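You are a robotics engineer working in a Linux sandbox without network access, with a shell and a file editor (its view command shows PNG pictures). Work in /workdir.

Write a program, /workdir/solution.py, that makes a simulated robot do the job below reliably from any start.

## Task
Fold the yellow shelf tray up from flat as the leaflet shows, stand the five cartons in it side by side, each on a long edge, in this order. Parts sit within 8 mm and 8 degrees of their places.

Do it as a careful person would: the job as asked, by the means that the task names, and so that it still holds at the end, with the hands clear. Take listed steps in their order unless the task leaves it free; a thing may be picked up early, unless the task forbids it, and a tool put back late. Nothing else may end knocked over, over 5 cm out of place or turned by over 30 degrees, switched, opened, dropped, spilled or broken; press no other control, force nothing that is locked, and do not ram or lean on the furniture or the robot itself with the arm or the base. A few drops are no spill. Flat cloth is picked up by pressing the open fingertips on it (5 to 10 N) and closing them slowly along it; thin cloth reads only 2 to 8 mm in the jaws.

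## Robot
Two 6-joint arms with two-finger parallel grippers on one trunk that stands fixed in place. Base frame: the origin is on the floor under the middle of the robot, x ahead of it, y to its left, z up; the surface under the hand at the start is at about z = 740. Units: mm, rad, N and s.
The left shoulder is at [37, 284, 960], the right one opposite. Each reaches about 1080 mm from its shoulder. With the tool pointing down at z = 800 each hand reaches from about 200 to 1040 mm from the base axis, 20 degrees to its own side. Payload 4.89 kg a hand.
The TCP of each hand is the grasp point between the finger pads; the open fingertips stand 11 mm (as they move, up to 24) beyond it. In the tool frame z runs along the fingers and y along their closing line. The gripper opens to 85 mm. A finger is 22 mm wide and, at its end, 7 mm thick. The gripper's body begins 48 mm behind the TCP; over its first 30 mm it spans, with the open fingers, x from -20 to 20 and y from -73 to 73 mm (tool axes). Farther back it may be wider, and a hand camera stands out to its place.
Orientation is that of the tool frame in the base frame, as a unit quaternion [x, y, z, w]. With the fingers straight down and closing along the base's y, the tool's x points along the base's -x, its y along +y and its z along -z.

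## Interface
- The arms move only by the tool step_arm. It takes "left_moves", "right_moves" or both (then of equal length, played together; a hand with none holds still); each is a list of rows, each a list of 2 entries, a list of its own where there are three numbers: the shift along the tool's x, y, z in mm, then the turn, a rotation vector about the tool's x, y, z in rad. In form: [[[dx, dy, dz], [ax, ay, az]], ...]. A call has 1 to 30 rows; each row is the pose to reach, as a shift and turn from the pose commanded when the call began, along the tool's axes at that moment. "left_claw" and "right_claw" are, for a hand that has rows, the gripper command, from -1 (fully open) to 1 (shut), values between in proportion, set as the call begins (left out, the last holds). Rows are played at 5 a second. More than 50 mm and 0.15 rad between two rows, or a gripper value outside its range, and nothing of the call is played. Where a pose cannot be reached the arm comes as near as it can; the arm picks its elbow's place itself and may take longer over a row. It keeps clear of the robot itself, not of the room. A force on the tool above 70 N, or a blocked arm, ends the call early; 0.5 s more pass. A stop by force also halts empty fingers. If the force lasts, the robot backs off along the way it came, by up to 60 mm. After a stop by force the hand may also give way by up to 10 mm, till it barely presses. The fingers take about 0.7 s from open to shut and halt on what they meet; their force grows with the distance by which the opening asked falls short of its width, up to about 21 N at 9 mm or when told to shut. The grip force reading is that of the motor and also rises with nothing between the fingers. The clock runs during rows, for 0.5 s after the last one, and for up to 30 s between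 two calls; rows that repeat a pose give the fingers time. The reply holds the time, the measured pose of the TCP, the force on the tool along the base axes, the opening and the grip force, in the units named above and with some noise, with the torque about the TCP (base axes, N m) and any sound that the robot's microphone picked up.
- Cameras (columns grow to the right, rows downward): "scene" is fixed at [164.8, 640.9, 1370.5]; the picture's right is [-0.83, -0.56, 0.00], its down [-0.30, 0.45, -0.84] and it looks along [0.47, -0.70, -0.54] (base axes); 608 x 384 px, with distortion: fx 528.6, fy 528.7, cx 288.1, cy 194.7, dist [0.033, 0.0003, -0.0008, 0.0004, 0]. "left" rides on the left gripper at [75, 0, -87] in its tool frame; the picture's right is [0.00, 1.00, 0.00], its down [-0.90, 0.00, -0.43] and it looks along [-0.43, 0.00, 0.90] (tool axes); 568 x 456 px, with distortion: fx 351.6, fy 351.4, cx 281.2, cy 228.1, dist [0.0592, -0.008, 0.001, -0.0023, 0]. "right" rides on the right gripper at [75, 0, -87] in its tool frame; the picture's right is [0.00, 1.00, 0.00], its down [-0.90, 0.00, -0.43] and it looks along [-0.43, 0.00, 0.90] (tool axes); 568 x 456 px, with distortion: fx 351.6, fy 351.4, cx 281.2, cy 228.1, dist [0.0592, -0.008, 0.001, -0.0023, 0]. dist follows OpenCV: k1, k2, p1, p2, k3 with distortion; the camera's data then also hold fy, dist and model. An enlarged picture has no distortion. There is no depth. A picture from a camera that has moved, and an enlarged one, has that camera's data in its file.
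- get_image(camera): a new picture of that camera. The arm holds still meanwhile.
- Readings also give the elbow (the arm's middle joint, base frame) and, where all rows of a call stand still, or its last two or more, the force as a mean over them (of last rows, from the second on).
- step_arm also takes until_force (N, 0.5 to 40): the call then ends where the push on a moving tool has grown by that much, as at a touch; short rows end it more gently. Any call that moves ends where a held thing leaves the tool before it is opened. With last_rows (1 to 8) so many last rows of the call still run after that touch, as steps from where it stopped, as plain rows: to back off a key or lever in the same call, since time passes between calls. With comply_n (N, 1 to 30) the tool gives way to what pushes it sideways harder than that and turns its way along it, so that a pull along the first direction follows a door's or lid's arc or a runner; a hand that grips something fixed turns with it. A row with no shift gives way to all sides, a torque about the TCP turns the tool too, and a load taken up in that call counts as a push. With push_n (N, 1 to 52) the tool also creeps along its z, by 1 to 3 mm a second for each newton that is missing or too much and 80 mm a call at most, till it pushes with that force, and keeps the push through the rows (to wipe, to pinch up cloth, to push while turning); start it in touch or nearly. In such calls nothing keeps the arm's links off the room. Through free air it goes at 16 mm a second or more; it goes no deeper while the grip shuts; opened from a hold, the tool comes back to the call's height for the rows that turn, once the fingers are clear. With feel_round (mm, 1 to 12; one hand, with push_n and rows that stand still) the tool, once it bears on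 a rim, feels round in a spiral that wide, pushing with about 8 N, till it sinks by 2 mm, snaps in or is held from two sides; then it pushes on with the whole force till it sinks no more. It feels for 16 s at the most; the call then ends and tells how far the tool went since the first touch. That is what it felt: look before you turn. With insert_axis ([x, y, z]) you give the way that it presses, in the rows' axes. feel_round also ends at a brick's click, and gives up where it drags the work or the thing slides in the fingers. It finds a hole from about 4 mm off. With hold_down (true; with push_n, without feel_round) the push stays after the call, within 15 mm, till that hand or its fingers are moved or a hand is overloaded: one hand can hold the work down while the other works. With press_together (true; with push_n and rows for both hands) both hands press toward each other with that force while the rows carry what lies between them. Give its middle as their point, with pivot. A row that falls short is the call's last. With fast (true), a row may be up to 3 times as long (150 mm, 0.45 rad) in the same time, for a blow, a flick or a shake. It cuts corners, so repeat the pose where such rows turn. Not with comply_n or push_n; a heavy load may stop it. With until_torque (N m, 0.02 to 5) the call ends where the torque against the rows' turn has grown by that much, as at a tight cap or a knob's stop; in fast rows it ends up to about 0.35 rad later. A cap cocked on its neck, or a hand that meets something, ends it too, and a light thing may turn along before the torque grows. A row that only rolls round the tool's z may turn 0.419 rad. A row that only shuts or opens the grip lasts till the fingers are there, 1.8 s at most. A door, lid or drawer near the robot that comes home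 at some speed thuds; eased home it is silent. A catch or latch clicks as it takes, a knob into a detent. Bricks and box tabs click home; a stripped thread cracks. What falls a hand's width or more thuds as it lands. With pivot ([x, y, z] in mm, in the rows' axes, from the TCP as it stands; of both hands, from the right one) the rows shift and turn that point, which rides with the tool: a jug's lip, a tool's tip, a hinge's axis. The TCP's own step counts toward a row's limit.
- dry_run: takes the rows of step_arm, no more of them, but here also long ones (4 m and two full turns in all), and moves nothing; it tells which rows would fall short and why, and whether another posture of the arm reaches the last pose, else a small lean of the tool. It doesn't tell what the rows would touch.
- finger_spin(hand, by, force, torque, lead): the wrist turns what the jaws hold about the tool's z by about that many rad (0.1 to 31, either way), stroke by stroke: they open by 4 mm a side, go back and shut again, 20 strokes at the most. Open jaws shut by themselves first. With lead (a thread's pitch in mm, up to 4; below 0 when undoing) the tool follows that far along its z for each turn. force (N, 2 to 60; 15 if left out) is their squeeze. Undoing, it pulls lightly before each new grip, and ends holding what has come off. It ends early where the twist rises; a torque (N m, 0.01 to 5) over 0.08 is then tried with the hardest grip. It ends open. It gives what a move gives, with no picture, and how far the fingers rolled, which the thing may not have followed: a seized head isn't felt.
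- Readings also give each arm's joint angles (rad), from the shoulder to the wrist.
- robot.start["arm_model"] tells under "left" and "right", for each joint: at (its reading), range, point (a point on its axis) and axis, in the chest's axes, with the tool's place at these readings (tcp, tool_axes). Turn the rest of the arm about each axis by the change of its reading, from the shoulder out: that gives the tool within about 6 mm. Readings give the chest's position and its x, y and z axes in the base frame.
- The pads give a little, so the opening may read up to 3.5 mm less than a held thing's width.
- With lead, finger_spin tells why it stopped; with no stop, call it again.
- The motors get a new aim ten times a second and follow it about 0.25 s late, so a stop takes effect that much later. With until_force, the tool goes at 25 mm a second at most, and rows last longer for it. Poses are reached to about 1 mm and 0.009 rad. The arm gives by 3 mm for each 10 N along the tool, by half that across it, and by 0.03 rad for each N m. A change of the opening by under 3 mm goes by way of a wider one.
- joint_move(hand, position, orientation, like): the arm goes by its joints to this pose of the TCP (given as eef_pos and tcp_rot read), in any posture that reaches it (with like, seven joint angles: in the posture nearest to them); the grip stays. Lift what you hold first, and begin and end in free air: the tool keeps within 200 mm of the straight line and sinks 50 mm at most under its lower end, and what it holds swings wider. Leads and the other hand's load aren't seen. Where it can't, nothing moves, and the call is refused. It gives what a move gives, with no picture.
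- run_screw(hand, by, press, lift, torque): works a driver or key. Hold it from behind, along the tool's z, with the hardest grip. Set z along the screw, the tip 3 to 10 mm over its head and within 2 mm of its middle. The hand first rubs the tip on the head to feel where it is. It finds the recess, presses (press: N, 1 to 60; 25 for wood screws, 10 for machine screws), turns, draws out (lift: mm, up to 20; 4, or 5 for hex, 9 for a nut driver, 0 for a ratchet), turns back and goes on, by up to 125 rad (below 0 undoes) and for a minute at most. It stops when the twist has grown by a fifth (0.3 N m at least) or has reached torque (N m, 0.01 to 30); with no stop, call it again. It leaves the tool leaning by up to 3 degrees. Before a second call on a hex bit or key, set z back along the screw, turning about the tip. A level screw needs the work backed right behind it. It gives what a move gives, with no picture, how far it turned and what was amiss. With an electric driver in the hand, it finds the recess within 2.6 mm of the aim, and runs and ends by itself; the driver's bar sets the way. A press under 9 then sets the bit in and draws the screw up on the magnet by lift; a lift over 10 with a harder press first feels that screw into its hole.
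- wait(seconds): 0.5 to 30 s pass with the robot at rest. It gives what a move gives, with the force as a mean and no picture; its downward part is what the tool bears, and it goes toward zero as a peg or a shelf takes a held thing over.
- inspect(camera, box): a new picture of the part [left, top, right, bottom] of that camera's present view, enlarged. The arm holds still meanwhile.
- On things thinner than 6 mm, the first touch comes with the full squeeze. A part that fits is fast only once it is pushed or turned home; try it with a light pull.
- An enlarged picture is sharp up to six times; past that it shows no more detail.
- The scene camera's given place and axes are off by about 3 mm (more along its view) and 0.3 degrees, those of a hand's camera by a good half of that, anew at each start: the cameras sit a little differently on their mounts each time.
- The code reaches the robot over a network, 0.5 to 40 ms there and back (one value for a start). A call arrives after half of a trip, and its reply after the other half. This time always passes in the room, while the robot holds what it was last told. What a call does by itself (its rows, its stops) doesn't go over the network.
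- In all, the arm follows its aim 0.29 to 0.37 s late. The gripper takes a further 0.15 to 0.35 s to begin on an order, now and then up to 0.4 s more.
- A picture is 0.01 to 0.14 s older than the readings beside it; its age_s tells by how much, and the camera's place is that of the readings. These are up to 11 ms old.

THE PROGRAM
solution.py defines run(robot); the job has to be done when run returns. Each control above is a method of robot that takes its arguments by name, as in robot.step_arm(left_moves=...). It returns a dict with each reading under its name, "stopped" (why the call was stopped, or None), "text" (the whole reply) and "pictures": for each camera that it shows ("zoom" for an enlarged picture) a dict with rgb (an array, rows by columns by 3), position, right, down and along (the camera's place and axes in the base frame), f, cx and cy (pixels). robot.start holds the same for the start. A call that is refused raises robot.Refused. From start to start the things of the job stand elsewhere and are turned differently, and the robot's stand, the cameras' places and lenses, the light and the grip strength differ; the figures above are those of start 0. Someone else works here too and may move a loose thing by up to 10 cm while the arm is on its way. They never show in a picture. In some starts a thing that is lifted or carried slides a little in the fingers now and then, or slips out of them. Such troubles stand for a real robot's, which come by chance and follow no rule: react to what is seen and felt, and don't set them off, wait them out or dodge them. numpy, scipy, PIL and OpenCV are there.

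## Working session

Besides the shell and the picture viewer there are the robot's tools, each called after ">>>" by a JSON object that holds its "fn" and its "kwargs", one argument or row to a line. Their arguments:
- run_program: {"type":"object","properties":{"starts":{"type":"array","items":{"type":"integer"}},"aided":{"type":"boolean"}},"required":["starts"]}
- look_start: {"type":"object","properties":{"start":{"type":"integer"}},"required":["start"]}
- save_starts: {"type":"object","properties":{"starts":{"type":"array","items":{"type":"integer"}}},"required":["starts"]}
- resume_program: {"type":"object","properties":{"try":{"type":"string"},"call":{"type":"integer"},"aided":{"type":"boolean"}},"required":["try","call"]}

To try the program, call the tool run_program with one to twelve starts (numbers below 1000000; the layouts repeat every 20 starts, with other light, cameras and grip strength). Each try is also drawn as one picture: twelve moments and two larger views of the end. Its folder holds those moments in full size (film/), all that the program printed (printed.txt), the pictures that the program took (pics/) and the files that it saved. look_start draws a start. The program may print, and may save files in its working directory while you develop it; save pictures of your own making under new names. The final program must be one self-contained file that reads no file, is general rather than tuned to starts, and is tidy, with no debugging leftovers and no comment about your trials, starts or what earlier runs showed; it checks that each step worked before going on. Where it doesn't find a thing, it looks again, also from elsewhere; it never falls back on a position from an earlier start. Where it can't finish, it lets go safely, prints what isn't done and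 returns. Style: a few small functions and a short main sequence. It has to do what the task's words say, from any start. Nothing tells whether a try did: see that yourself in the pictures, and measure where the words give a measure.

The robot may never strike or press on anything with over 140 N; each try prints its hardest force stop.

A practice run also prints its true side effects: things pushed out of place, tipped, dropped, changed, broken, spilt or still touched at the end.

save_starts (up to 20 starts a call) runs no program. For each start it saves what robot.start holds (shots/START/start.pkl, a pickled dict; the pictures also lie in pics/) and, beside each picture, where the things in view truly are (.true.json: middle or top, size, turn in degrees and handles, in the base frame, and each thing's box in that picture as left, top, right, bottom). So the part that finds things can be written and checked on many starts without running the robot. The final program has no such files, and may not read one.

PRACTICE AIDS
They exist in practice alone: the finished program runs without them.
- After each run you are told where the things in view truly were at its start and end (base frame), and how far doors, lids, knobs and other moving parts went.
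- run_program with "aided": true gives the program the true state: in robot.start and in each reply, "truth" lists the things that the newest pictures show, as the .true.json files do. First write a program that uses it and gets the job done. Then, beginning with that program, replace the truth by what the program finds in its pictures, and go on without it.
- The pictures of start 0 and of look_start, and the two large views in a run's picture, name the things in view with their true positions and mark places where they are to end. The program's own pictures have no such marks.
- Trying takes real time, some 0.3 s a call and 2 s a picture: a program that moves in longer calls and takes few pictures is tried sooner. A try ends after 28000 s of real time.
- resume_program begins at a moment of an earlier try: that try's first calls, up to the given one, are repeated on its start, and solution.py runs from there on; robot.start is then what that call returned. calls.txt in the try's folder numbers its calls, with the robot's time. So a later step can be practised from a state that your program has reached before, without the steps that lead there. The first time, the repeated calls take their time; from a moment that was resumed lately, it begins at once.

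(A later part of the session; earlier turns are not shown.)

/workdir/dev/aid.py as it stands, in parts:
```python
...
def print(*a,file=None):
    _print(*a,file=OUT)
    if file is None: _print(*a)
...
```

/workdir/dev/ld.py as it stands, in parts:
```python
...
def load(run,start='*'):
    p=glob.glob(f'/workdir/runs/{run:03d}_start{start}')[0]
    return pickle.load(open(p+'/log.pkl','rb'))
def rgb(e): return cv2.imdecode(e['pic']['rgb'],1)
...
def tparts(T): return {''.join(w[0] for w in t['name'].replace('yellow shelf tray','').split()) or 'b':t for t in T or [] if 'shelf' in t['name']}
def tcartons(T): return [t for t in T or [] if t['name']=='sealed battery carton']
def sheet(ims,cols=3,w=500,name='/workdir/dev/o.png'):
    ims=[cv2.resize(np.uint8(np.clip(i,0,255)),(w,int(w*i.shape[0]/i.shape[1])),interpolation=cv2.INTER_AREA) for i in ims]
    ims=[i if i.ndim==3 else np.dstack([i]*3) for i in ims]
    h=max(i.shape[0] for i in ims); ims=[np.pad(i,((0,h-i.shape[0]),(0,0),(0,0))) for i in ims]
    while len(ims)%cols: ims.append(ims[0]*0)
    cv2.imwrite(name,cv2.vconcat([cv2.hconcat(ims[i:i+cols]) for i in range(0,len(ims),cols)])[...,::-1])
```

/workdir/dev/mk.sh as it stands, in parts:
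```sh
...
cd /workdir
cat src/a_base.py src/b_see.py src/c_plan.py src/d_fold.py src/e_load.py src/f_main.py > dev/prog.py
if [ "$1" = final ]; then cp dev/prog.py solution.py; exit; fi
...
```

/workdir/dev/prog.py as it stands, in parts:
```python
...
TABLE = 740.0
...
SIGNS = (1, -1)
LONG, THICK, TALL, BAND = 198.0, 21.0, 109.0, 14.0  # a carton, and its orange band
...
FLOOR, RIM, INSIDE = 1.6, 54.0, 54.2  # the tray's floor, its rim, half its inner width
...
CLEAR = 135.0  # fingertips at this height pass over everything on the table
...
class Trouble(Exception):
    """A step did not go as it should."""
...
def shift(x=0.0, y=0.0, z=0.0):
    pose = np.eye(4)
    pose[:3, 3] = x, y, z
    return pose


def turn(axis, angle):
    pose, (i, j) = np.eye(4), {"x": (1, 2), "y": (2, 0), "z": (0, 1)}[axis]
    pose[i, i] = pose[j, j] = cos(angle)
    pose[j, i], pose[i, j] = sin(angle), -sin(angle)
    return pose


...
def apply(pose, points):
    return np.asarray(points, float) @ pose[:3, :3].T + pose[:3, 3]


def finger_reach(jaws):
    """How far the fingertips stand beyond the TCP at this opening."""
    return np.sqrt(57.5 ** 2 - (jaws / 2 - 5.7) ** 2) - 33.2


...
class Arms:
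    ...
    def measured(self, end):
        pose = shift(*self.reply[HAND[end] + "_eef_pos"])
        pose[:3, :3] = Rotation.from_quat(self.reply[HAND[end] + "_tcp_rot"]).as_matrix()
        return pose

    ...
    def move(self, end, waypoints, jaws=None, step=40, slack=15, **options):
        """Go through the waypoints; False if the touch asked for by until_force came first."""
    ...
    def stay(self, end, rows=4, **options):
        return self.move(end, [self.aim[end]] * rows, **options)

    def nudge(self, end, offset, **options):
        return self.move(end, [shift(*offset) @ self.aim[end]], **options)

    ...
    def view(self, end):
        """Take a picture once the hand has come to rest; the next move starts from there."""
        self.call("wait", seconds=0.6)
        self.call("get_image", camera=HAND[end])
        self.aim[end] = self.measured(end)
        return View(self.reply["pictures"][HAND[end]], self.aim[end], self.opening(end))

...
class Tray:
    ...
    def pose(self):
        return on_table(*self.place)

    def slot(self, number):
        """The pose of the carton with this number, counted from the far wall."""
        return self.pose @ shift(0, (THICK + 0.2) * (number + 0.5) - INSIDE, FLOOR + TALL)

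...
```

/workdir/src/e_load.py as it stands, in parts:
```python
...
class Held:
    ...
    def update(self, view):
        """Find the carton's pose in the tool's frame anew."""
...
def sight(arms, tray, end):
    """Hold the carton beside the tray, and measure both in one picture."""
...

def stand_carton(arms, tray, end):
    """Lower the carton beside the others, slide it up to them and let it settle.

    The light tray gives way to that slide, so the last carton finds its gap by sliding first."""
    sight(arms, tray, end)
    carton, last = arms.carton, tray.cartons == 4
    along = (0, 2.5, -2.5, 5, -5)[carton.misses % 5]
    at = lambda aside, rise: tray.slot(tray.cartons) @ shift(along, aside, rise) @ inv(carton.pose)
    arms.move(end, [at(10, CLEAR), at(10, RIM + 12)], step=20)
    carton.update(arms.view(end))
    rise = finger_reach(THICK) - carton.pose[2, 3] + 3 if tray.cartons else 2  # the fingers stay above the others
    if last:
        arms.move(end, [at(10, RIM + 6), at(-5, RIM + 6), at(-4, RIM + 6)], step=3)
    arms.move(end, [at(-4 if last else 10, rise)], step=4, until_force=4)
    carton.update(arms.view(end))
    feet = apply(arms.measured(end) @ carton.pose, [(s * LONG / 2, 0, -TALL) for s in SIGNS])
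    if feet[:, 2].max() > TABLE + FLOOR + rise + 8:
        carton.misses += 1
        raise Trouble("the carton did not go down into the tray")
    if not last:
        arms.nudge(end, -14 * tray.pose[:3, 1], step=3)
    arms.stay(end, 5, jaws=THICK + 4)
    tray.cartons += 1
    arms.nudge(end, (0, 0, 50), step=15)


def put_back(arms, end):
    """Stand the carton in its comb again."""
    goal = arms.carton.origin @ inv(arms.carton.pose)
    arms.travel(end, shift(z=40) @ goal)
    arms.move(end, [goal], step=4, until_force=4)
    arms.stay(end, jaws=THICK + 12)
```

>>> {"fn": "run_program", "kwargs": {
  "starts": [48,49,51,52],
  "aided": true
}}

```text
start 48: the program ran to its end; ended at 945 s after 487 calls; force stops 0; side effects: none; picture: runs/044_start48/film.png
truly, at the start (base frame, mm): yellow shelf tray middle [519.0, 55.0, 741.0], turned -137.0 degrees; sealed battery carton middle [537.0, 418.0, 800.0], turned 15.0 degrees; sealed battery carton middle [551.0, 364.0, 800.0], turned 15.0 degrees; sealed battery carton middle [565.0, 310.0, 800.0], turned 15.0 degrees; sealed battery carton middle [600.0, -229.0, 800.0], turned -8.0 degrees; sealed battery carton middle [593.0, -284.0, 800.0], turned -8.0 degrees; carton comb middle [597.0, -256.0, 755.0], turned -98.0 degrees; carton comb middle [551.0, 364.0, 755.0], turned -75.0 degrees; yellow shelf tray left front ear middle [560.0, 201.0, 741.0], turned to -0.0 degrees (shut 90.0, open 0.0); yellow shelf tray left inner wall middle [659.0, 184.0, 741.0], turned to -0.0 degrees (shut 90.0, open 0.0); yellow shelf tray left wall top middle [638.0, 165.0, 741.0], turned to -0.0 degrees (shut 90.0, open 0.0); yellow shelf tray left outer wall middle [617.0, 146.0, 741.0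], turned to 0.0 degrees (shut 90.0, open 0.0); yellow shelf tray right back ear middle [477.0, -91.0, 741.0], turned to 0.0 degrees (shut 90.0, open 0.0); yellow shelf tray back wall middle [574.0, -5.0, 741.0], turned to -0.0 degrees (shut 90.0, open 0.0); yellow shelf tray left back ear middle [668.0, 84.0, 741.0], turned to 0.0 degrees (shut 90.0, open 0.0); yellow shelf tray front wall middle [464.0, 115.0, 741.0], turned to -0.0 degrees (shut 90.0, open 0.0)
truly, at the end (base frame, mm): sealed battery carton middle [447.0, -30.0, 796.0], turned -90.0 degrees; sealed battery carton middle [468.0, -30.0, 796.0], turned -90.0 degrees; sealed battery carton middle [488.0, -33.0, 796.0], turned -90.0 degrees; sealed battery carton middle [427.0, -30.0, 796.0], turned -90.0 degrees; sealed battery carton middle [406.0, -30.0, 796.0], turned -90.0 degrees; carton comb middle [597.0, -256.0, 755.0], turned -98.0 degrees; carton comb middle [551.0, 364.0, 755.0], turned -75.0 degrees; yellow shelf tray right wall top middle [446.0, -136.0, 793.0], turned to 88.1 degrees (shut 90.0, open 0.0); yellow shelf tray right outer wall middle [446.0, -139.0, 767.0], turned to 89.5 degrees (shut 90.0, open 0.0); yellow shelf tray back wall middle [500.0, -30.0, 767.0], turned to 91.0 degrees (shut 90.0, open 0.0)
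truly, parts that move: yellow shelf tray left front ear turns from 90 (shut) to 0 (open) degrees: -0 at the start, -32.7 to 154 on the way, 89.5 at the end; yellow shelf tray left inner wall turns from 90 (shut) to 0 (open) degrees: -0 at the start, -0 to 108.7 on the way, 92.4 at the end; yellow shelf tray left wall top turns from 90 (shut) to 0 (open) degrees: -0 at the start, -0 to 103.7 on the way, 87.8 at the end; yellow shelf tray left outer wall turns from 90 (shut) to 0 (open) degrees: 0 at the start, -0.1 to 90.5 on the way, 89.5 at the end; yellow shelf tray right back ear turns from 90 (shut) to 0 (open) degrees: 0 at the start, -56.1 to 152.1 on the way, 89.5 at the end; yellow shelf tray back wall turns from 90 (shut) to 0 (open) degrees: -0 at the start, -0 to 156.5 on the way, 91 at the end; yellow shelf tray left back ear turns from 90 (shut) to 0 (open) degrees: 0 at the start, -56.1 to 155.5 on the way, 89.5 at the end; yellow shelf tray front wall turns from 90 (shut) to 0 (open) degrees: -0 at the start, -0 to 151 on the way, 89.9 at the end
The tray is folded and holds the five cartons.

start 49: the program ran to its end; ended at 891 s after 460 calls; force stops 0; side effects: none; picture: runs/044_start49/film.png
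truly, at the start (base frame, mm): yellow shelf tray middle [583.0, -76.0, 741.0], turned -138.0 degrees; sealed battery carton middle [625.0, 379.0, 800.0], turned -33.0 degrees; sealed battery carton middle [594.0, 332.0, 800.0], turned -33.0 degrees; sealed battery carton middle [564.0, 285.0, 800.0], turned -33.0 degrees; sealed battery carton middle [573.0, -288.0, 800.0], turned 22.0 degrees; sealed battery carton middle [594.0, -339.0, 800.0], turned 22.0 degrees; yellow shelf tray left front ear middle [626.0, 70.0, 741.0], turned to -0.0 degrees (shut 90.0, open 0.0); carton comb middle [584.0, -314.0, 755.0], turned -68.0 degrees; carton comb middle [594.0, 332.0, 755.0], turned -123.0 degrees; yellow shelf tray back wall middle [637.0, -136.0, 741.0], turned to -0.0 degrees (shut 90.0, open 0.0); yellow shelf tray left inner wall middle [724.0, 52.0, 741.0], turned to -0.0 degrees (shut 90.0, open 0.0); yellow shelf tray left wall top middle [704.0, 33.0, 741.0], turned to -0.0 degrees (shut 90.0, open 0.0); yellow shelf tray right back ear middle [540.0, -221.0, 741.0], turned to 0.0 degrees (shut 90.0, open 0.0); yellow shelf tray left outer wall middle [683.0, 14.0, 741.0], turned to 0.0 degrees (shut 90.0, open 0.0); yellow shelf tray front wall middle [529.0, -15.0, 741.0], turned to -0.0 degrees (shut 90.0, open 0.0); leaflet middle [876.0, -4.0, 873.0], turned -97.0 degrees
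truly, at the end (base frame, mm): sealed battery carton middle [500.0, 27.0, 796.0], turned -91.0 degrees; sealed battery carton middle [520.0, 28.0, 796.0], turned -91.0 degrees; sealed battery carton middle [541.0, 27.0, 796.0], turned -91.0 degrees; sealed battery carton middle [479.0, 28.0, 796.0], turned -91.0 degrees; sealed battery carton middle [455.0, 28.0, 796.0], turned -91.0 degrees; carton comb middle [584.0, -314.0, 755.0], turned -68.0 degrees; carton comb middle [594.0, 332.0, 755.0], turned -123.0 degrees; yellow shelf tray left wall top middle [499.0, 132.0, 793.0], turned to 88.2 degrees (shut 90.0, open 0.0); yellow shelf tray right wall top middle [497.0, -80.0, 793.0], turned to 89.0 degrees (shut 90.0, open 0.0); yellow shelf tray left outer wall middle [499.0, 134.0, 767.0], turned to 89.5 degrees (shut 90.0, open 0.0); yellow shelf tray right outer wall middle [497.0, -82.0, 767.0], turned to 89.5 degrees (shut 90.0, open 0.0)
truly, parts that move: yellow shelf tray left front ear turns from 90 (shut) to 0 (open) degrees: -0 at the start, -39.9 to 155.5 on the way, 89.5 at the end; yellow shelf tray back wall turns from 90 (shut) to 0 (open) degrees: -0 at the start, -0 to 155.7 on the way, 91 at the end; yellow shelf tray left inner wall turns from 90 (shut) to 0 (open) degrees: -0 at the start, -0 to 106.9 on the way, 91.1 at the end; yellow shelf tray left wall top turns from 90 (shut) to 0 (open) degrees: -0 at the start, -0 to 103.2 on the way, 88.2 at the end; yellow shelf tray right back ear turns from 90 (shut) to 0 (open) degrees: 0 at the start, -53.1 to 148.4 on the way, 89.5 at the end; yellow shelf tray left outer wall turns from 90 (shut) to 0 (open) degrees: 0 at the start, 0 to 90.5 on the way, 89.5 at the end; yellow shelf tray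 front wall turns from 90 (shut) to 0 (open) degrees: -0 at the start, -0 to 152.5 on the way, 89.9 at the end; yellow shelf tray right outer wall turns from 90 (shut) to 0 (open) degrees: 0 at the start, -0.1 to 90.6 on the way, 89.5 at the end
The tray is folded and holds the five cartons.

start 51: the program ran to its end; ended at 904 s after 465 calls; force stops 0; side effects: none; picture: runs/044_start51/film.png
truly, at the start (base frame, mm): yellow shelf tray middle [616.0, 107.0, 741.0], turned -115.0 degrees; sealed battery carton middle [621.0, 473.0, 800.0], turned 9.0 degrees; sealed battery carton middle [630.0, 418.0, 800.0], turned 9.0 degrees; sealed battery carton middle [638.0, 362.0, 800.0], turned 9.0 degrees; sealed battery carton middle [527.0, -165.0, 800.0], turned -10.0 degrees; sealed battery carton middle [518.0, -220.0, 800.0], turned -10.0 degrees; carton comb middle [630.0, 418.0, 755.0], turned -81.0 degrees; yellow shelf tray left front ear middle [598.0, 258.0, 741.0], turned to -0.0 degrees (shut 90.0, open 0.0); yellow shelf tray right back ear middle [634.0, -43.0, 741.0], turned to 0.0 degrees (shut 90.0, open 0.0); yellow shelf tray right wall top middle [548.0, -40.0, 741.0], turned to -0.0 degrees (shut 90.0, open 0.0); yellow shelf tray right inner wall middle [536.0, -65.0, 741.0], turned to -0.0 degrees (shut 90.0, open 0.0); yellow shelf tray right outer wall middle [560.0, -14.0, 741.0], turned to 0.0 degrees (shut 90.0, open 0.0); yellow shelf tray left inner wall middle [696.0, 280.0, 741.0], turned to -0.0 degrees (shut 90.0, open 0.0); yellow shelf tray left wall top middle [684.0, 255.0, 741.0], turned to -0.0 degrees (shut 90.0, open 0.0); yellow shelf tray left outer wall middle [672.0, 229.0, 741.0],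 turned to 0.0 degrees (shut 90.0, open 0.0); carton comb middle [522.0, -192.0, 755.0], turned -100.0 degrees
truly, at the end (base frame, mm): sealed battery carton middle [662.0, 135.0, 796.0], turned -84.0 degrees; sealed battery carton middle [682.0, 135.0, 796.0], turned -84.0 degrees; sealed battery carton middle [702.0, 140.0, 796.0], turned -84.0 degrees; sealed battery carton middle [641.0, 134.0, 796.0], turned -84.0 degrees; sealed battery carton middle [619.0, 132.0, 796.0], turned -84.0 degrees; carton comb middle [522.0, -192.0, 755.0], turned -100.0 degrees; carton comb middle [630.0, 418.0, 755.0], turned -81.0 degrees; yellow shelf tray left wall top middle [649.0, 239.0, 793.0], turned to 88.5 degrees (shut 90.0, open 0.0); yellow shelf tray left outer wall middle [649.0, 241.0, 767.0], turned to 89.5 degrees (shut 90.0, open 0.0); yellow shelf tray right wall top middle [670.0, 28.0, 793.0], turned to 88.0 degrees (shut 90.0, open 0.0)
truly, parts that move: yellow shelf tray left front ear turns from 90 (shut) to 0 (open) degrees: -0 at the start, -54.9 to 153 on the way, 89.5 at the end; yellow shelf tray right back ear turns from 90 (shut) to 0 (open) degrees: 0 at the start, -35.1 to 156.3 on the way, 89.5 at the end; yellow shelf tray right wall top turns from 90 (shut) to 0 (open) degrees: -0 at the start, -0 to 103.1 on the way, 88 at the end; yellow shelf tray right inner wall turns from 90 (shut) to 0 (open) degrees: -0 at the start, -0 to 99 on the way, 92.2 at the end; yellow shelf tray right outer wall turns from 90 (shut) to 0 (open) degrees: 0 at the start, -0.1 to 90.5 on the way, 89.5 at the end; yellow shelf tray left inner wall turns from 90 (shut) to 0 (open) degrees: -0 at the start, -0 to 106.9 on the way, 91.1 at the end; yellow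 shelf tray left wall top turns from 90 (shut) to 0 (open) degrees: -0 at the start, -0 to 102.6 on the way, 88.5 at the end; yellow shelf tray left outer wall turns from 90 (shut) to 0 (open) degrees: 0 at the start, -0.1 to 90.5 on the way, 89.5 at the end
The tray is folded and holds the five cartons.

start 52: the program ran to its end; ended at 915 s after 481 calls; force stops 0; side effects: none; picture: runs/044_start52/film.png
truly, at the start (base frame, mm): yellow shelf tray middle [765.0, -43.0, 741.0], turned 39.0 degrees; sealed battery carton middle [718.0, 302.0, 800.0], turned 9.0 degrees; sealed battery carton middle [727.0, 247.0, 800.0], turned 9.0 degrees; sealed battery carton middle [736.0, 192.0, 800.0], turned 9.0 degrees; sealed battery carton middle [742.0, -390.0, 800.0], turned -27.0 degrees; sealed battery carton middle [716.0, -440.0, 800.0], turned -27.0 degrees; carton comb middle [729.0, -415.0, 755.0], turned -117.0 degrees; carton comb middle [727.0, 247.0, 755.0], turned -81.0 degrees; yellow shelf tray back wall middle [714.0, 20.0, 741.0], turned to -0.0 degrees (shut 90.0, open 0.0); yellow shelf tray left back ear middle [615.0, -64.0, 741.0], turned to -0.0 degrees (shut 90.0, open 0.0); yellow shelf tray left front ear middle [716.0, -186.0, 741.0], turned to -0.0 degrees (shut 90.0, open 0.0); yellow shelf tray left inner wall middle [619.0, -164.0, 741.0], turned to 0.0 degrees (shut 90.0, open 0.0); yellow shelf tray left wall top middle [640.0, -146.0, 741.0], turned to 0.0 degrees (shut 90.0, open 0.0); yellow shelf tray right back ear middle [815.0, 101.0, 741.0], turned to 0.0 degrees (shut 90.0, open 0.0); yellow plug middle [676.0, -702.0, 746.0], turned 179.0 degrees; yellow shelf tray left outer wall middle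 [662.0, -128.0, 741.0], turned to 0.0 degrees (shut 90.0, open 0.0)
truly, at the end (base frame, mm): yellow shelf tray middle [704.0, -92.0, 741.0], turned 54.0 degrees; sealed battery carton middle [706.0, -92.0, 796.0], turned -126.0 degrees; sealed battery carton middle [722.0, -105.0, 796.0], turned -126.0 degrees; sealed battery carton middle [738.0, -117.0, 796.0], turned -126.0 degrees; sealed battery carton middle [669.0, -64.0, 797.0], turned -126.0 degrees; sealed battery carton middle [716.0, -440.0, 800.0], turned -27.0 degrees; carton comb middle [729.0, -415.0, 755.0], turned -117.0 degrees; carton comb middle [727.0, 247.0, 755.0], turned -81.0 degrees; yellow shelf tray left wall top middle [642.0, -177.0, 793.0], turned to 87.2 degrees (shut 90.0, open 0.0); yellow shelf tray left outer wall middle [640.0, -179.0, 767.0], turned to 89.5 degrees (shut 90.0, open 0.0)
truly, parts that move: yellow shelf tray back wall turns from 90 (shut) to 0 (open) degrees: -0 at the start, -0 to 151.2 on the way, 89.9 at the end; yellow shelf tray left back ear turns from 90 (shut) to 0 (open) degrees: -0 at the start, -33.5 to 155.2 on the way, 89.5 at the end; yellow shelf tray left front ear turns from 90 (shut) to 0 (open) degrees: -0 at the start, -57.4 to 151.8 on the way, 89.5 at the end; yellow shelf tray left inner wall turns from 90 (shut) to 0 (open) degrees: 0 at the start, 0 to 106.5 on the way, 92.1 at the end; yellow shelf tray left wall top turns from 90 (shut) to 0 (open) degrees: 0 at the start, 0 to 102.3 on the way, 87.2 at the end; yellow shelf tray right back ear turns from 90 (shut) to 0 (open) degrees: 0 at the start, -33.5 to 153.2 on the way, 89.5 at the end; yellow shelf tray left outer wall turns from 90 (shut) to 0 (open) degrees: 0 at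 the start, 0 to 90.5 on the way, 89.5 at the end; yellow shelf tray front wall turns from 90 (shut) to 0 (open) degrees: -0 at the start, -0 to 156.8 on the way, 91.3 at the end
Trouble: the cartons do not stand side by side in the tray.
Trouble: the cartons do not stand side by side in the tray.
Trouble: the cartons do not stand side by side in the tray.
Trouble: the cartons do not stand side by side in the tray.
Trouble: the cartons do not stand side by side in the tray.
Trouble: the cartons do not stand side by side in the tray.
Not done: carton 4, carton 5.
```

```bash
cd /workdir/runs; cut -c1-150 044_start52/dev.txt | tail -26 | head -18; grep -n "stand_carton" 044_start52/trace.txt | tail -7 | cut -c1-150; for s in 48 49 51; do grep "^[0-9]* tray" 044_start$s/dev.txt | cut -c1-75 | head -12; echo; done; cd ../dev; cat > t1.py <<'E'
from ld import *
L=load(44,52)
idx=[i for i,e in enumerate(L) if e['label'] in('sight','stand_carton')][-3:]
idx=[idx[0]-5]+idx+[idx[-1]+1]
for i in idx: print(i,L[i]['label'],[(t['centre'],t['tilt']) for t in tcartons(L[i]['truth'])], tparts(L[i]['truth']).get('b',{}).get('centre'))
sheet([rgb(L[i]) for i in idx],3,600)
E
python t1.py
```

```text
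770 sight 2 moved [-2.  -1.5  0. ] err [-1.3  1.  -0.2]
  held [ 0.4 -0.2] slid [ 1.7  0.9 -0.1] pitch -0.0 0.98 true-est [ 0.  -0.6  0.9] tilt 1 vs 0.4
  held [ 0.4 -0.2] slid [ 1.7  0.9 -0.2] pitch 0.1 0.98 true-est [ 0.2 -0.2  1.2] tilt 0 vs 0.2
796 tray [703.7 -89.   53.8] err [-0.3  3.   0.1] walls [90 90] ends [ 90 180  90 180] ears [91, 89, 87, 86] clicks 4 | bw=90 fw=91 lbe=90 liw=92 low=
  held [ 0.1 -1.7] slid [ 0.8  1.3 -0.1] pitch 0.1 0.97 true-est [-1.5  1.1 -0.7] tilt 1 vs 0.4
822 sight 3 moved [ 1.8 -0.8 -0.2] err [ 1.5  2.3 -0.4]
  held [ 0.1 -1.7] slid [ 1.   1.3 -0. ] pitch -0.1 0.98 true-est [-1.4  0.7  0.2] tilt 0 vs 0.5
  held [ 0.1 -1.7] slid [1.  1.6 0. ] pitch -0.0 0.98 true-est [-1.2  1.  -0.1] tilt 1 vs 0.2
844 tray [703.5 -88.7  53.4] err [-0.5  3.3 -0.3] walls [90 90] ends [ 90 180  90 180] ears [91, 89, 87, 86] clicks 4 | bw=90 fw=91 lbe=90 liw=92 low=
Trouble: the cartons do not stand side by side in the tray.
855 tray [704.  -88.7  53.4] err [-0.   3.3 -0.3] walls [90 90] ends [ 90 180  90 180] ears [91, 89, 87, 86] clicks 4 | bw=90 fw=91 lbe=90 liw=92 low=
856 tray [704.  -88.7  53.4] err [-0.   3.3 -0.3] walls [90 90] ends [ 90 180  90 180] ears [91, 89, 87, 86] clicks 4 | bw=90 fw=91 lbe=90 liw=92 low=
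Trouble: the cartons do not stand side by side in the tray.
868 tray [705.  -88.7  53.4] err [ 1.   3.3 -0.3] walls [90 90] ends [ 90 180  90 180] ears [91, 89, 87, 86] clicks 4 | bw=90 fw=91 lbe=90 liw=92 low=
869 tray [704.  -88.7  53.4] err [-0.   3.3 -0.3] walls [90 90] ends [ 90 180  90 180] ears [91, 89, 87, 86] clicks 4 | bw=90 fw=91 lbe=90 liw=92 low=
Trouble: the cartons do not stand side by side in the tray.
880 tray [704.  -88.7  53.8] err [-0.   3.3  0.1] walls [90 90] ends [ 90 180  90 180] ears [91, 89, 87, 86] clicks 4 | bw=90 fw=91 lbe=90 liw=92 low=
882 tray [704.2 -88.7  53.4] err [ 0.2  3.3 -0.3] walls [90 90] ends [ 90 180  90 180] ears [91, 89, 87, 86] clicks 4 | bw=90 fw=91 lbe=90 liw=92 low=
258:817 right travel/sight/sight/stand_carton p=[ 733.1 -385.2  248.6] f=[0.2, 0.2, -1.3] w=20.5 c=4 g=41.2 ow=84.9
259:821 right travel/sight/sight/stand_carton p=[627.1  19.2 248.4] f=[0.7, 0.0, -0.8] w=20.5 c=4 g=41.0 ow=84.9
260:826 right stand_carton/load_carton/persist/run p=[686.  -65.6 181.5] f=[0.3, -0.3, -0.5] w=20.5 c=4 g=40.5 ow=84.9
261:832 right stand_carton/load_carton/persist/run p=[686.  -63.5 137.6] f=[0.4, -0.8, -0.5] w=20.5 c=4 g=40.9 ow=84.9
262:836 right stand_carton/load_carton/persist p=[696.7 -72.2 137.9] f=[-0.4, 1.4, -0.2] w=20.5 c=4 g=40.9 ow=84.9
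263:838 right stand_carton/load_carton/persist p=[697.5 -72.3 138.1] f=[-1.0, -0.7, -0.5] w=25.7 c=4 g=0.1 ow=84.9
264:840 right stand_carton/load_carton/persist p=[696.8 -72.7 188.3] f=[0.0, 0.1, -0.6] w=25.7 c=4 g=0.1 ow=84.9
13 tray [520.2  57.4  42.5] err [ 1.2  2.4 -0.2] walls [0. 0.] ends [0. 0. 
102 tray [519.5  56.4  42.1] err [ 0.5  1.4 -0. ] walls [ 0. 90.] ends [0. 
134 tray [521.2  24.2  66. ] err [-1.8 -0.8 -0.2] walls [ 0. 87.] ends [0. 
205 tray [525.2  26.2  65.6] err [-0.8  1.2 -0.1] walls [90.5 87. ] ends [0
303 tray [526.2  25.7  66. ] err [-1.8 -0.3 -0. ] walls [90.5 90. ] ends [0
337 tray [414.2  44.2  95.6] err [-0.8  0.2 -0.2] walls [90.5 90. ] ends [0
430 tray [415.7  42.7  95.2] err [-1.3 -0.3 -0.3] walls [90.5 90. ] ends [0
464 tray [444.5  21.2  78. ] err [-0.5  0.2 -0.2] walls [90. 90.] ends [0. 
550 tray [447.7  22.2  77.8] err [0.7 1.2 0.2] walls [88.5 90.8] ends [  0.
586 tray [420.  -31.3  90. ] err [ 2.  -0.3  0. ] walls [90.  91.5] ends [ 
681 tray [421.2 -32.1  90.4] err [ 1.2 -2.1  0.1] walls [90.5 91.5] ends [ 
736 tray [428.2 -30.1  89.2] err [ 0.2 -0.1 -0.8] walls [90 90] ends [ 90 1

13 tray [582.8 -74.6  41.9] err [-0.2  1.4  0. ] walls [0. 0.] ends [0. 0. 
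97 tray [585.8 -74.9  41.4] err [ 0.8  1.1 -0.1] walls [91.  0.] ends [0. 0
127 tray [513.3  -4.4  90. ] err [-1.7  1.6  0. ] walls [90.  0.] ends [0. 
194 tray [514.6  -3.9  90.5] err [-0.4  1.1 -0.1] walls [90.  91.5] ends [0
294 tray [515.8  -3.4  90.9] err [-1.2  0.6  0. ] walls [90.5 91.5] ends [0
391 tray [517.6  -4.4  90.4] err [-1.4  0.6 -0.2] walls [90.5 91.5] ends [0
424 tray [476.6 -24.4  89.6] err [-1.4  0.6 -0.2] walls [90.5 91.5] ends [0
511 tray [477.8 -23.6  90. ] err [-1.2  0.4  0. ] walls [91.  90.8] ends [ 
546 tray [472.3  24.9  90. ] err [-3.7 -1.1  0.2] walls [92.  89.2] ends [ 
632 tray [473.6  25.9  89.7] err [-3.4 -0.1  0.2] walls [91.5 89.2] ends [ 
683 tray [480.6  25.9  89.1] err [-3.4 -0.1 -0.1] walls [90 90] ends [ 90 1
730 tray [486.8  25.6  89.5] err [-3.2 -0.4  0.3] walls [90 90] ends [ 90 1

13 tray [618.4 108.3  65.4] err [2.4 1.3 0.2] walls [0. 0.] ends [0. 0. 0. 
103 tray [620.9 109.   65. ] err [1.9 1.  0.2] walls [94.5  0. ] ends [0. 0
182 tray [620.6 110.5  64.8] err [1.6 1.5 0.2] walls [94. 90.] ends [0. 0. 
215 tray [671.1  90.8  90.3] err [2.1 1.8 0.3] walls [91. 90.] ends [0. 0. 
308 tray [673.1  91.5  90.5] err [2.1 1.5 0.1] walls [93.  90.8] ends [0. 0
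340 tray [674.6  90.8  66.1] err [1.6 0.8 0.1] walls [91. 90.] ends [0. 0. 
431 tray [676.6  90.8  65.7] err [2.6 0.8 0.2] walls [93. 90.] ends [0. 0. 
523 tray [677.6  92.   65.8] err [1.6 1.  0.2] walls [92.5 90.8] ends [ 90.
557 tray [648.6 133.   95.8] err [1.6 2.  0.1] walls [92.  90.8] ends [ 90.
645 tray [650.9 132.5  95.6] err [1.9 1.5 0.3] walls [92.  90.8] ends [ 90.
696 tray [654.9 134.8  96.2] err [1.9 1.8 0.7] walls [90 90] ends [ 90 180 
744 tray [657.4 134.3  95.4] err [ 1.4  1.3 -0.2] walls [90 90] ends [ 90 1

68 find_tray [([704.0, -91.0, 796.0], 0), ([722.0, -105.0, 796.0], 0), ([738.0, -117.0, 796.0], 0), ([742.0, -390.0, 800.0], 0), ([716.0, -440.0, 800.0], 0)] [704.0, -92.0, 741.0]
73 sight [([704.0, -91.0, 796.0], 0), ([722.0, -105.0, 796.0], 0), ([738.0, -117.0, 796.0], 0), ([620.0, 11.0, 929.0], 1), ([716.0, -440.0, 800.0], 0)] [704.0, -92.0, 741.0]
74 stand_carton [([704.0, -91.0, 796.0], 0), ([722.0, -105.0, 796.0], 0), ([738.0, -117.0, 796.0], 0), ([680.0, -74.0, 863.0], 0), ([716.0, -440.0, 800.0], 0)] [704.0, -92.0, 741.0]
75 stand_carton [([704.0, -91.0, 796.0], 0), ([722.0, -105.0, 796.0], 0), ([738.0, -117.0, 796.0], 0), ([679.0, -71.0, 819.0], 1), ([716.0, -440.0, 800.0], 0)] [704.0, -92.0, 741.0]
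76 find_tray [([706.0, -92.0, 796.0], 0), ([722.0, -105.0, 796.0], 0), ([738.0, -117.0, 796.0], 0), ([669.0, -64.0, 797.0], 15), ([716.0, -440.0, 800.0], 0)] [704.0, -92.0, 741.0]
```

View /workdir/dev/o.png

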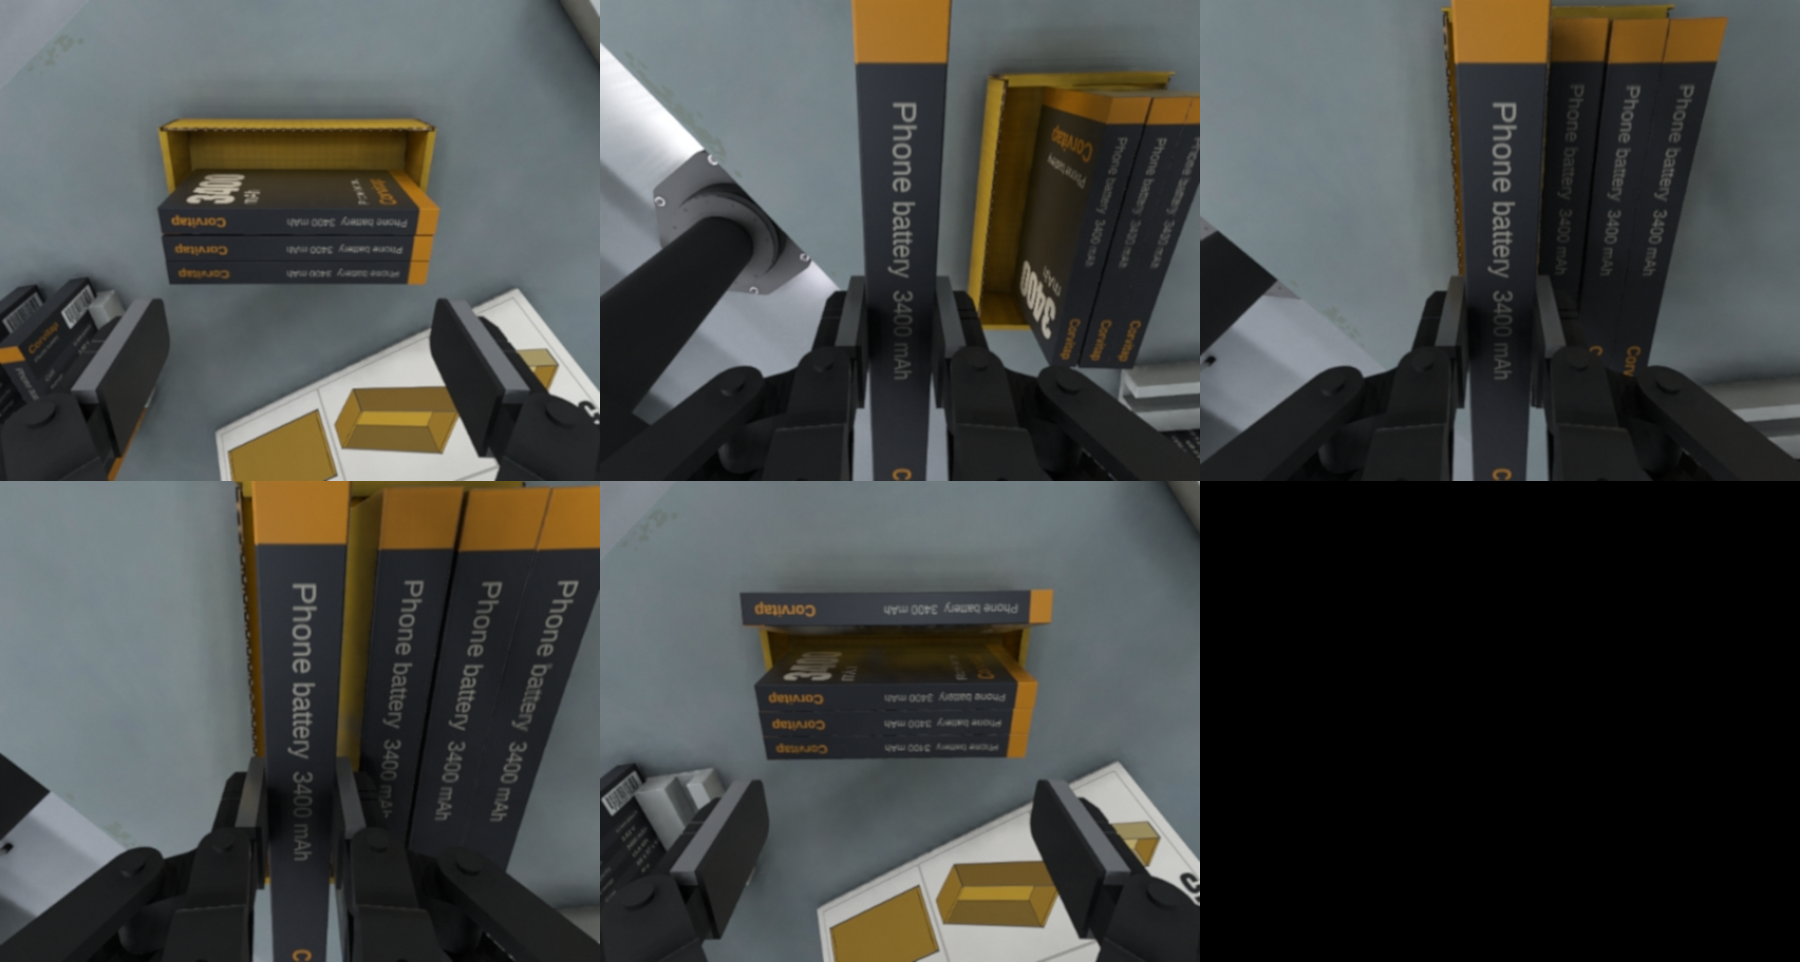

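```bash
cd /workdir; sed -n 1,22p dev/coll.py | cut -c1-220; cat dev/grip.py | head -40 | cut -c1-200; ls runs | head -5; ls runs/001*/pics | head -20
```

```text
from scipy.spatial.distance import cdist as _cdist
def _seg(a,b,r,step=None):
    a,b=np.array(a,float),np.array(b,float); n=max(2,int(np.linalg.norm(b-a)/(step or r*.7))+2)
    return np.c_[np.linspace(a,b,n),np.full(n,r)]
_G={}
def grip_spheres(w):
    w=int(round(min(max(w,0),85)/5)*5)
    if w in _G: return _G[w]
    a=np.arcsin((w/2-5.7)/57.5); Fp=np.array([13.2+57.5*np.sin(a),-77.5+57.5*np.cos(a)]); Cp=Fp+[18,-6.5]
    d=np.radians(40)-a; K=np.array([30.6+31.5*np.cos(d)+3.76*np.sin(d),-83.5+31.5*np.sin(d)-3.76*np.cos(d)])
    tip=Fp[1]+44.3; S=[]
    for s in (1,-1):
        for x in (-7.5,0,7.5):
            S.append(_seg((x,s*(w/2+3.5),tip-3.5),(x,s*(w/2+3.5),tip-36),3.7,4))
            S.append(_seg((x*.6,s*(w/2+9),tip-10),(x*.6,s*(w/2+9),tip-40),4.2,4))
            for A,B in ((Fp,Cp),(Cp,K),(K,(30.6,-83.5))): S.append(_seg((x,s*A[0],A[1]),(x,s*B[0],B[1]),6.5,6))
            S.append(_seg((x*1.75,s*Fp[0],Fp[1]),(x*1.75,s*13.2,-77.5),6.5,6))
        S.append(_seg((0,s*10,-62),(0,s*30,-95),13))
        S.append(_seg((-44,s*7,-94),(-44,s*7,-110),13))
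    S+= [_seg((0,0,-130),(0,0,-200),39,12),np.array([[81,0,-99,20.]]),_seg((40,0,-122),(70,0,-108),7)]
    S+= [np.array([[27*np.cos(t),27*np.sin(t),-113,12] for t in np.arange(0,6.28,.5)])]
    _G[w]=np.vstack(S); return _G[w]
import pickle,numpy as np,cv2
out=pickle.load(open('runs/013_start7/grip.pkl','rb'))
ims=[]
for k,(j,(p,R),w,q) in enumerate(out):
    a,z=np.meshgrid(np.arange(-130,130,.5),np.arange(-230,40,.5))
    ax=R[:,0] if k==0 else R[:,1]
    P=p+a[...,None]*ax+z[...,None]*R[:,2]-j['position']
    d=P@j['along'];x=(P@j['right'])/d;y=(P@j['down'])/d;r=x*x+y*y;s=1+j['dist'][0]*r+j['dist'][1]*r*r
    o=cv2.remap(j['rgb'][:,:,::-1].copy(),(j['cx']+j['f']*x*s).astype('f4'),(j['cy']+j['fy']*y*s).astype('f4'),cv2.INTER_CUBIC)
    o=(255*(o/255)**.6).astype('u1')
    for t in range(-120,130,20): cv2.line(o,((t+130)*2,0),((t+130)*2,540),(0,0,255),1);cv2.putText(o,str(t),((t+130)*2,12),0,.35,(255,255,0))
    for t in range(-220,40,20): cv2.line(o,(0,(t+230)*2),(520,(t+230)*2),(0,0,255),1);cv2.putText(o,str(t),(0,(t+230)*2),0,.35,(255,255,0))
    ims.append(o)
cv2.imwrite('dev/o.png',np.hstack(ims))
002_start1
003_start12
004_start7
005_start7
006_start7ls: cannot access 'runs/001*/pics': No such file or directory
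```

```bash
cd /workdir; python - <<'E'
p='src/e_load.py'; s=open(p).read()
a=s.index('def stand_carton'); b=s.index('def put_back')
s=s[:a]+'''def stand_carton(arms, tray, end):
    """Lower the carton beside the others, slide its foot up to them and let it settle.

    It leans away to leave room for the finger, but so little that it rights itself. The last
    one has no such room: it finds its gap by sliding first, and sinks the rest of the way."""
    sight(arms, tray, end)
    carton, last = arms.carton, tray.cartons == 4
    along, lean = (0, 2.5, -2.5, 5, -5)[carton.misses % 5], 7 if tray.cartons and not last else 0

    def at(aside, rise):
        foot = shift(0, THICK / 2, -TALL)
        return tray.slot(tray.cartons) @ shift(along, aside, rise) @ foot @ turn("x", -lean) @ inv(carton.pose @ foot)

    arms.move(end, [at(10, CLEAR), at(10, RIM + 12)], step=20)
    carton.update(arms.view(end))
    rise = finger_reach(THICK) - carton.pose[2, 3] + 3 if last else 2
    if last:
        arms.move(end, [at(10, RIM + 6), at(-5, RIM + 6), at(-4, RIM + 6)], step=3)
    arms.move(end, [at(-4 if last else 10, rise)], step=4, until_force=4)
    carton.update(arms.view(end))
    feet = apply(arms.measured(end) @ carton.pose, [(s * LONG / 2, 0, -TALL) for s in SIGNS])
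    if feet[:, 2].max() > TABLE + FLOOR + rise + 8:
        carton.misses += 1
        raise Trouble("the carton did not go down into the tray")
    if not last:
        for way in (-14, 1.5):
            arms.nudge(end, way * tray.pose[:3, 1], step=3)
    arms.stay(end, 5, jaws=THICK + 4)
    tray.cartons += 1
    arms.move(end, [arms.aim[end] @ shift(z=-height) for height in (25, 50)], step=8)


'''+s[b:]
open(p,'w').write(s)
E
grep -n "load_carton" runs/044_start52/trace.txt | head -3; grep "^[0-9]* tray" runs/044_start52/dev.txt | cut -c1-60 | sed -n 9,13p; awk '$2>650 && $2<662' runs/044_start52/calls.txt; cat dev/x2.py | head -20
```

```text
207:638 right travel/hover/find_cartons/load_carton p=[ 706.8 -413.4  379.9] f=[-0.2, 0.0, 0.7] w=84.9 c=4 g=0.1 ow=85.2
208:643 left travel/pick_carton/load_carton/persist p=[729.  191.4 157.4] f=[0.4, -0.4, 0.0] w=41.9 c=4 g=0.1 ow=84.9
209:646 left pick_carton/load_carton/persist/run p=[729.2 191.5 145.6] f=[0.3, -0.9, 0.1] w=41.9 c=4 g=0.1 ow=84.9
545 tray [691.5 -83.2  53.6] err [ 0.5  1.8 -0.1] walls [92.
630 tray [693.2 -83.5  54. ] err [-0.8  1.5 -0. ] walls [92.
688 tray [698.  -86.   54.2] err [-1.   2.   0.2] walls [90 
743 tray [701.7 -87.5  53.8] err [0.7 2.5 0.1] walls [90 90]
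796 tray [703.7 -89.   53.8] err [-0.3  3.   0.1] walls [90 
321 650.8 s wait
322 650.8 s get_image
323 652.9 s step_arm
324 654.2 s step_arm
325 658.8 s step_arm
326 659.9 s wait
327 659.9 s get_image
def _run(robot):
    arms,tray=Arms(robot),Tray(); tray.place=np.array([536.8,-52.9,90.1]); tray.walls={1:90,-1:90}; tray.ears={k:90 for k in tray.ears}
    arms.home={1:on_table(687,277,180),-1:on_table(647,-438,180)}
    end=1
    hold_floor(arms, tray, -end, -62 * end, 0, toward(-end), 35)
    at = lambda u, z, facing=toward(-end): tray.pose@tips((u + 11) * end, 0, z, facing)
    take_station(arms, tray, end, tips(231.5*end,0,8,toward(-end)), jaws=0)
    touch_down(arms, end); outward=tray.pose[:3,0]*end
    arms.nudge(end, -6.5 * outward-(0,0,0.8))
    ground=arms.aim[end]
    def lift(force,radius,first,last):
        push = dict(push_n=force, insert_axis=(-outward @ arms.aim[end][:3, :3]).round(3).tolist())
        arms.stay(end, 6, **push)
        arc = [radius * (outward * cos(a + 3) + (0, 0, sin(a))) for a in first+(last-first)*np.linspace(0, 1, 24)**1.7]
        arms.move(end, [shift(*point - arc[0]) @ arms.aim[end] for point in arc[1:]], **push)
    lift(8,51.5,0,55); tt(arms,end,'lifted',tray,1)
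    robot.wait(seconds=3)
    arms.back_off(end, 30 * outward - (0, 0, 8)); tt(arms,end,'let go',tray)
    arms.move(end, [shift(*(0, 0, 2) + 6.5 * outward) @ ground, shift(z=2) @ ground], step=15); tt(arms,end,'low',tray,1)
    lift(4,107,8,55); tt(arms,end,'lifted',tray,1)
```

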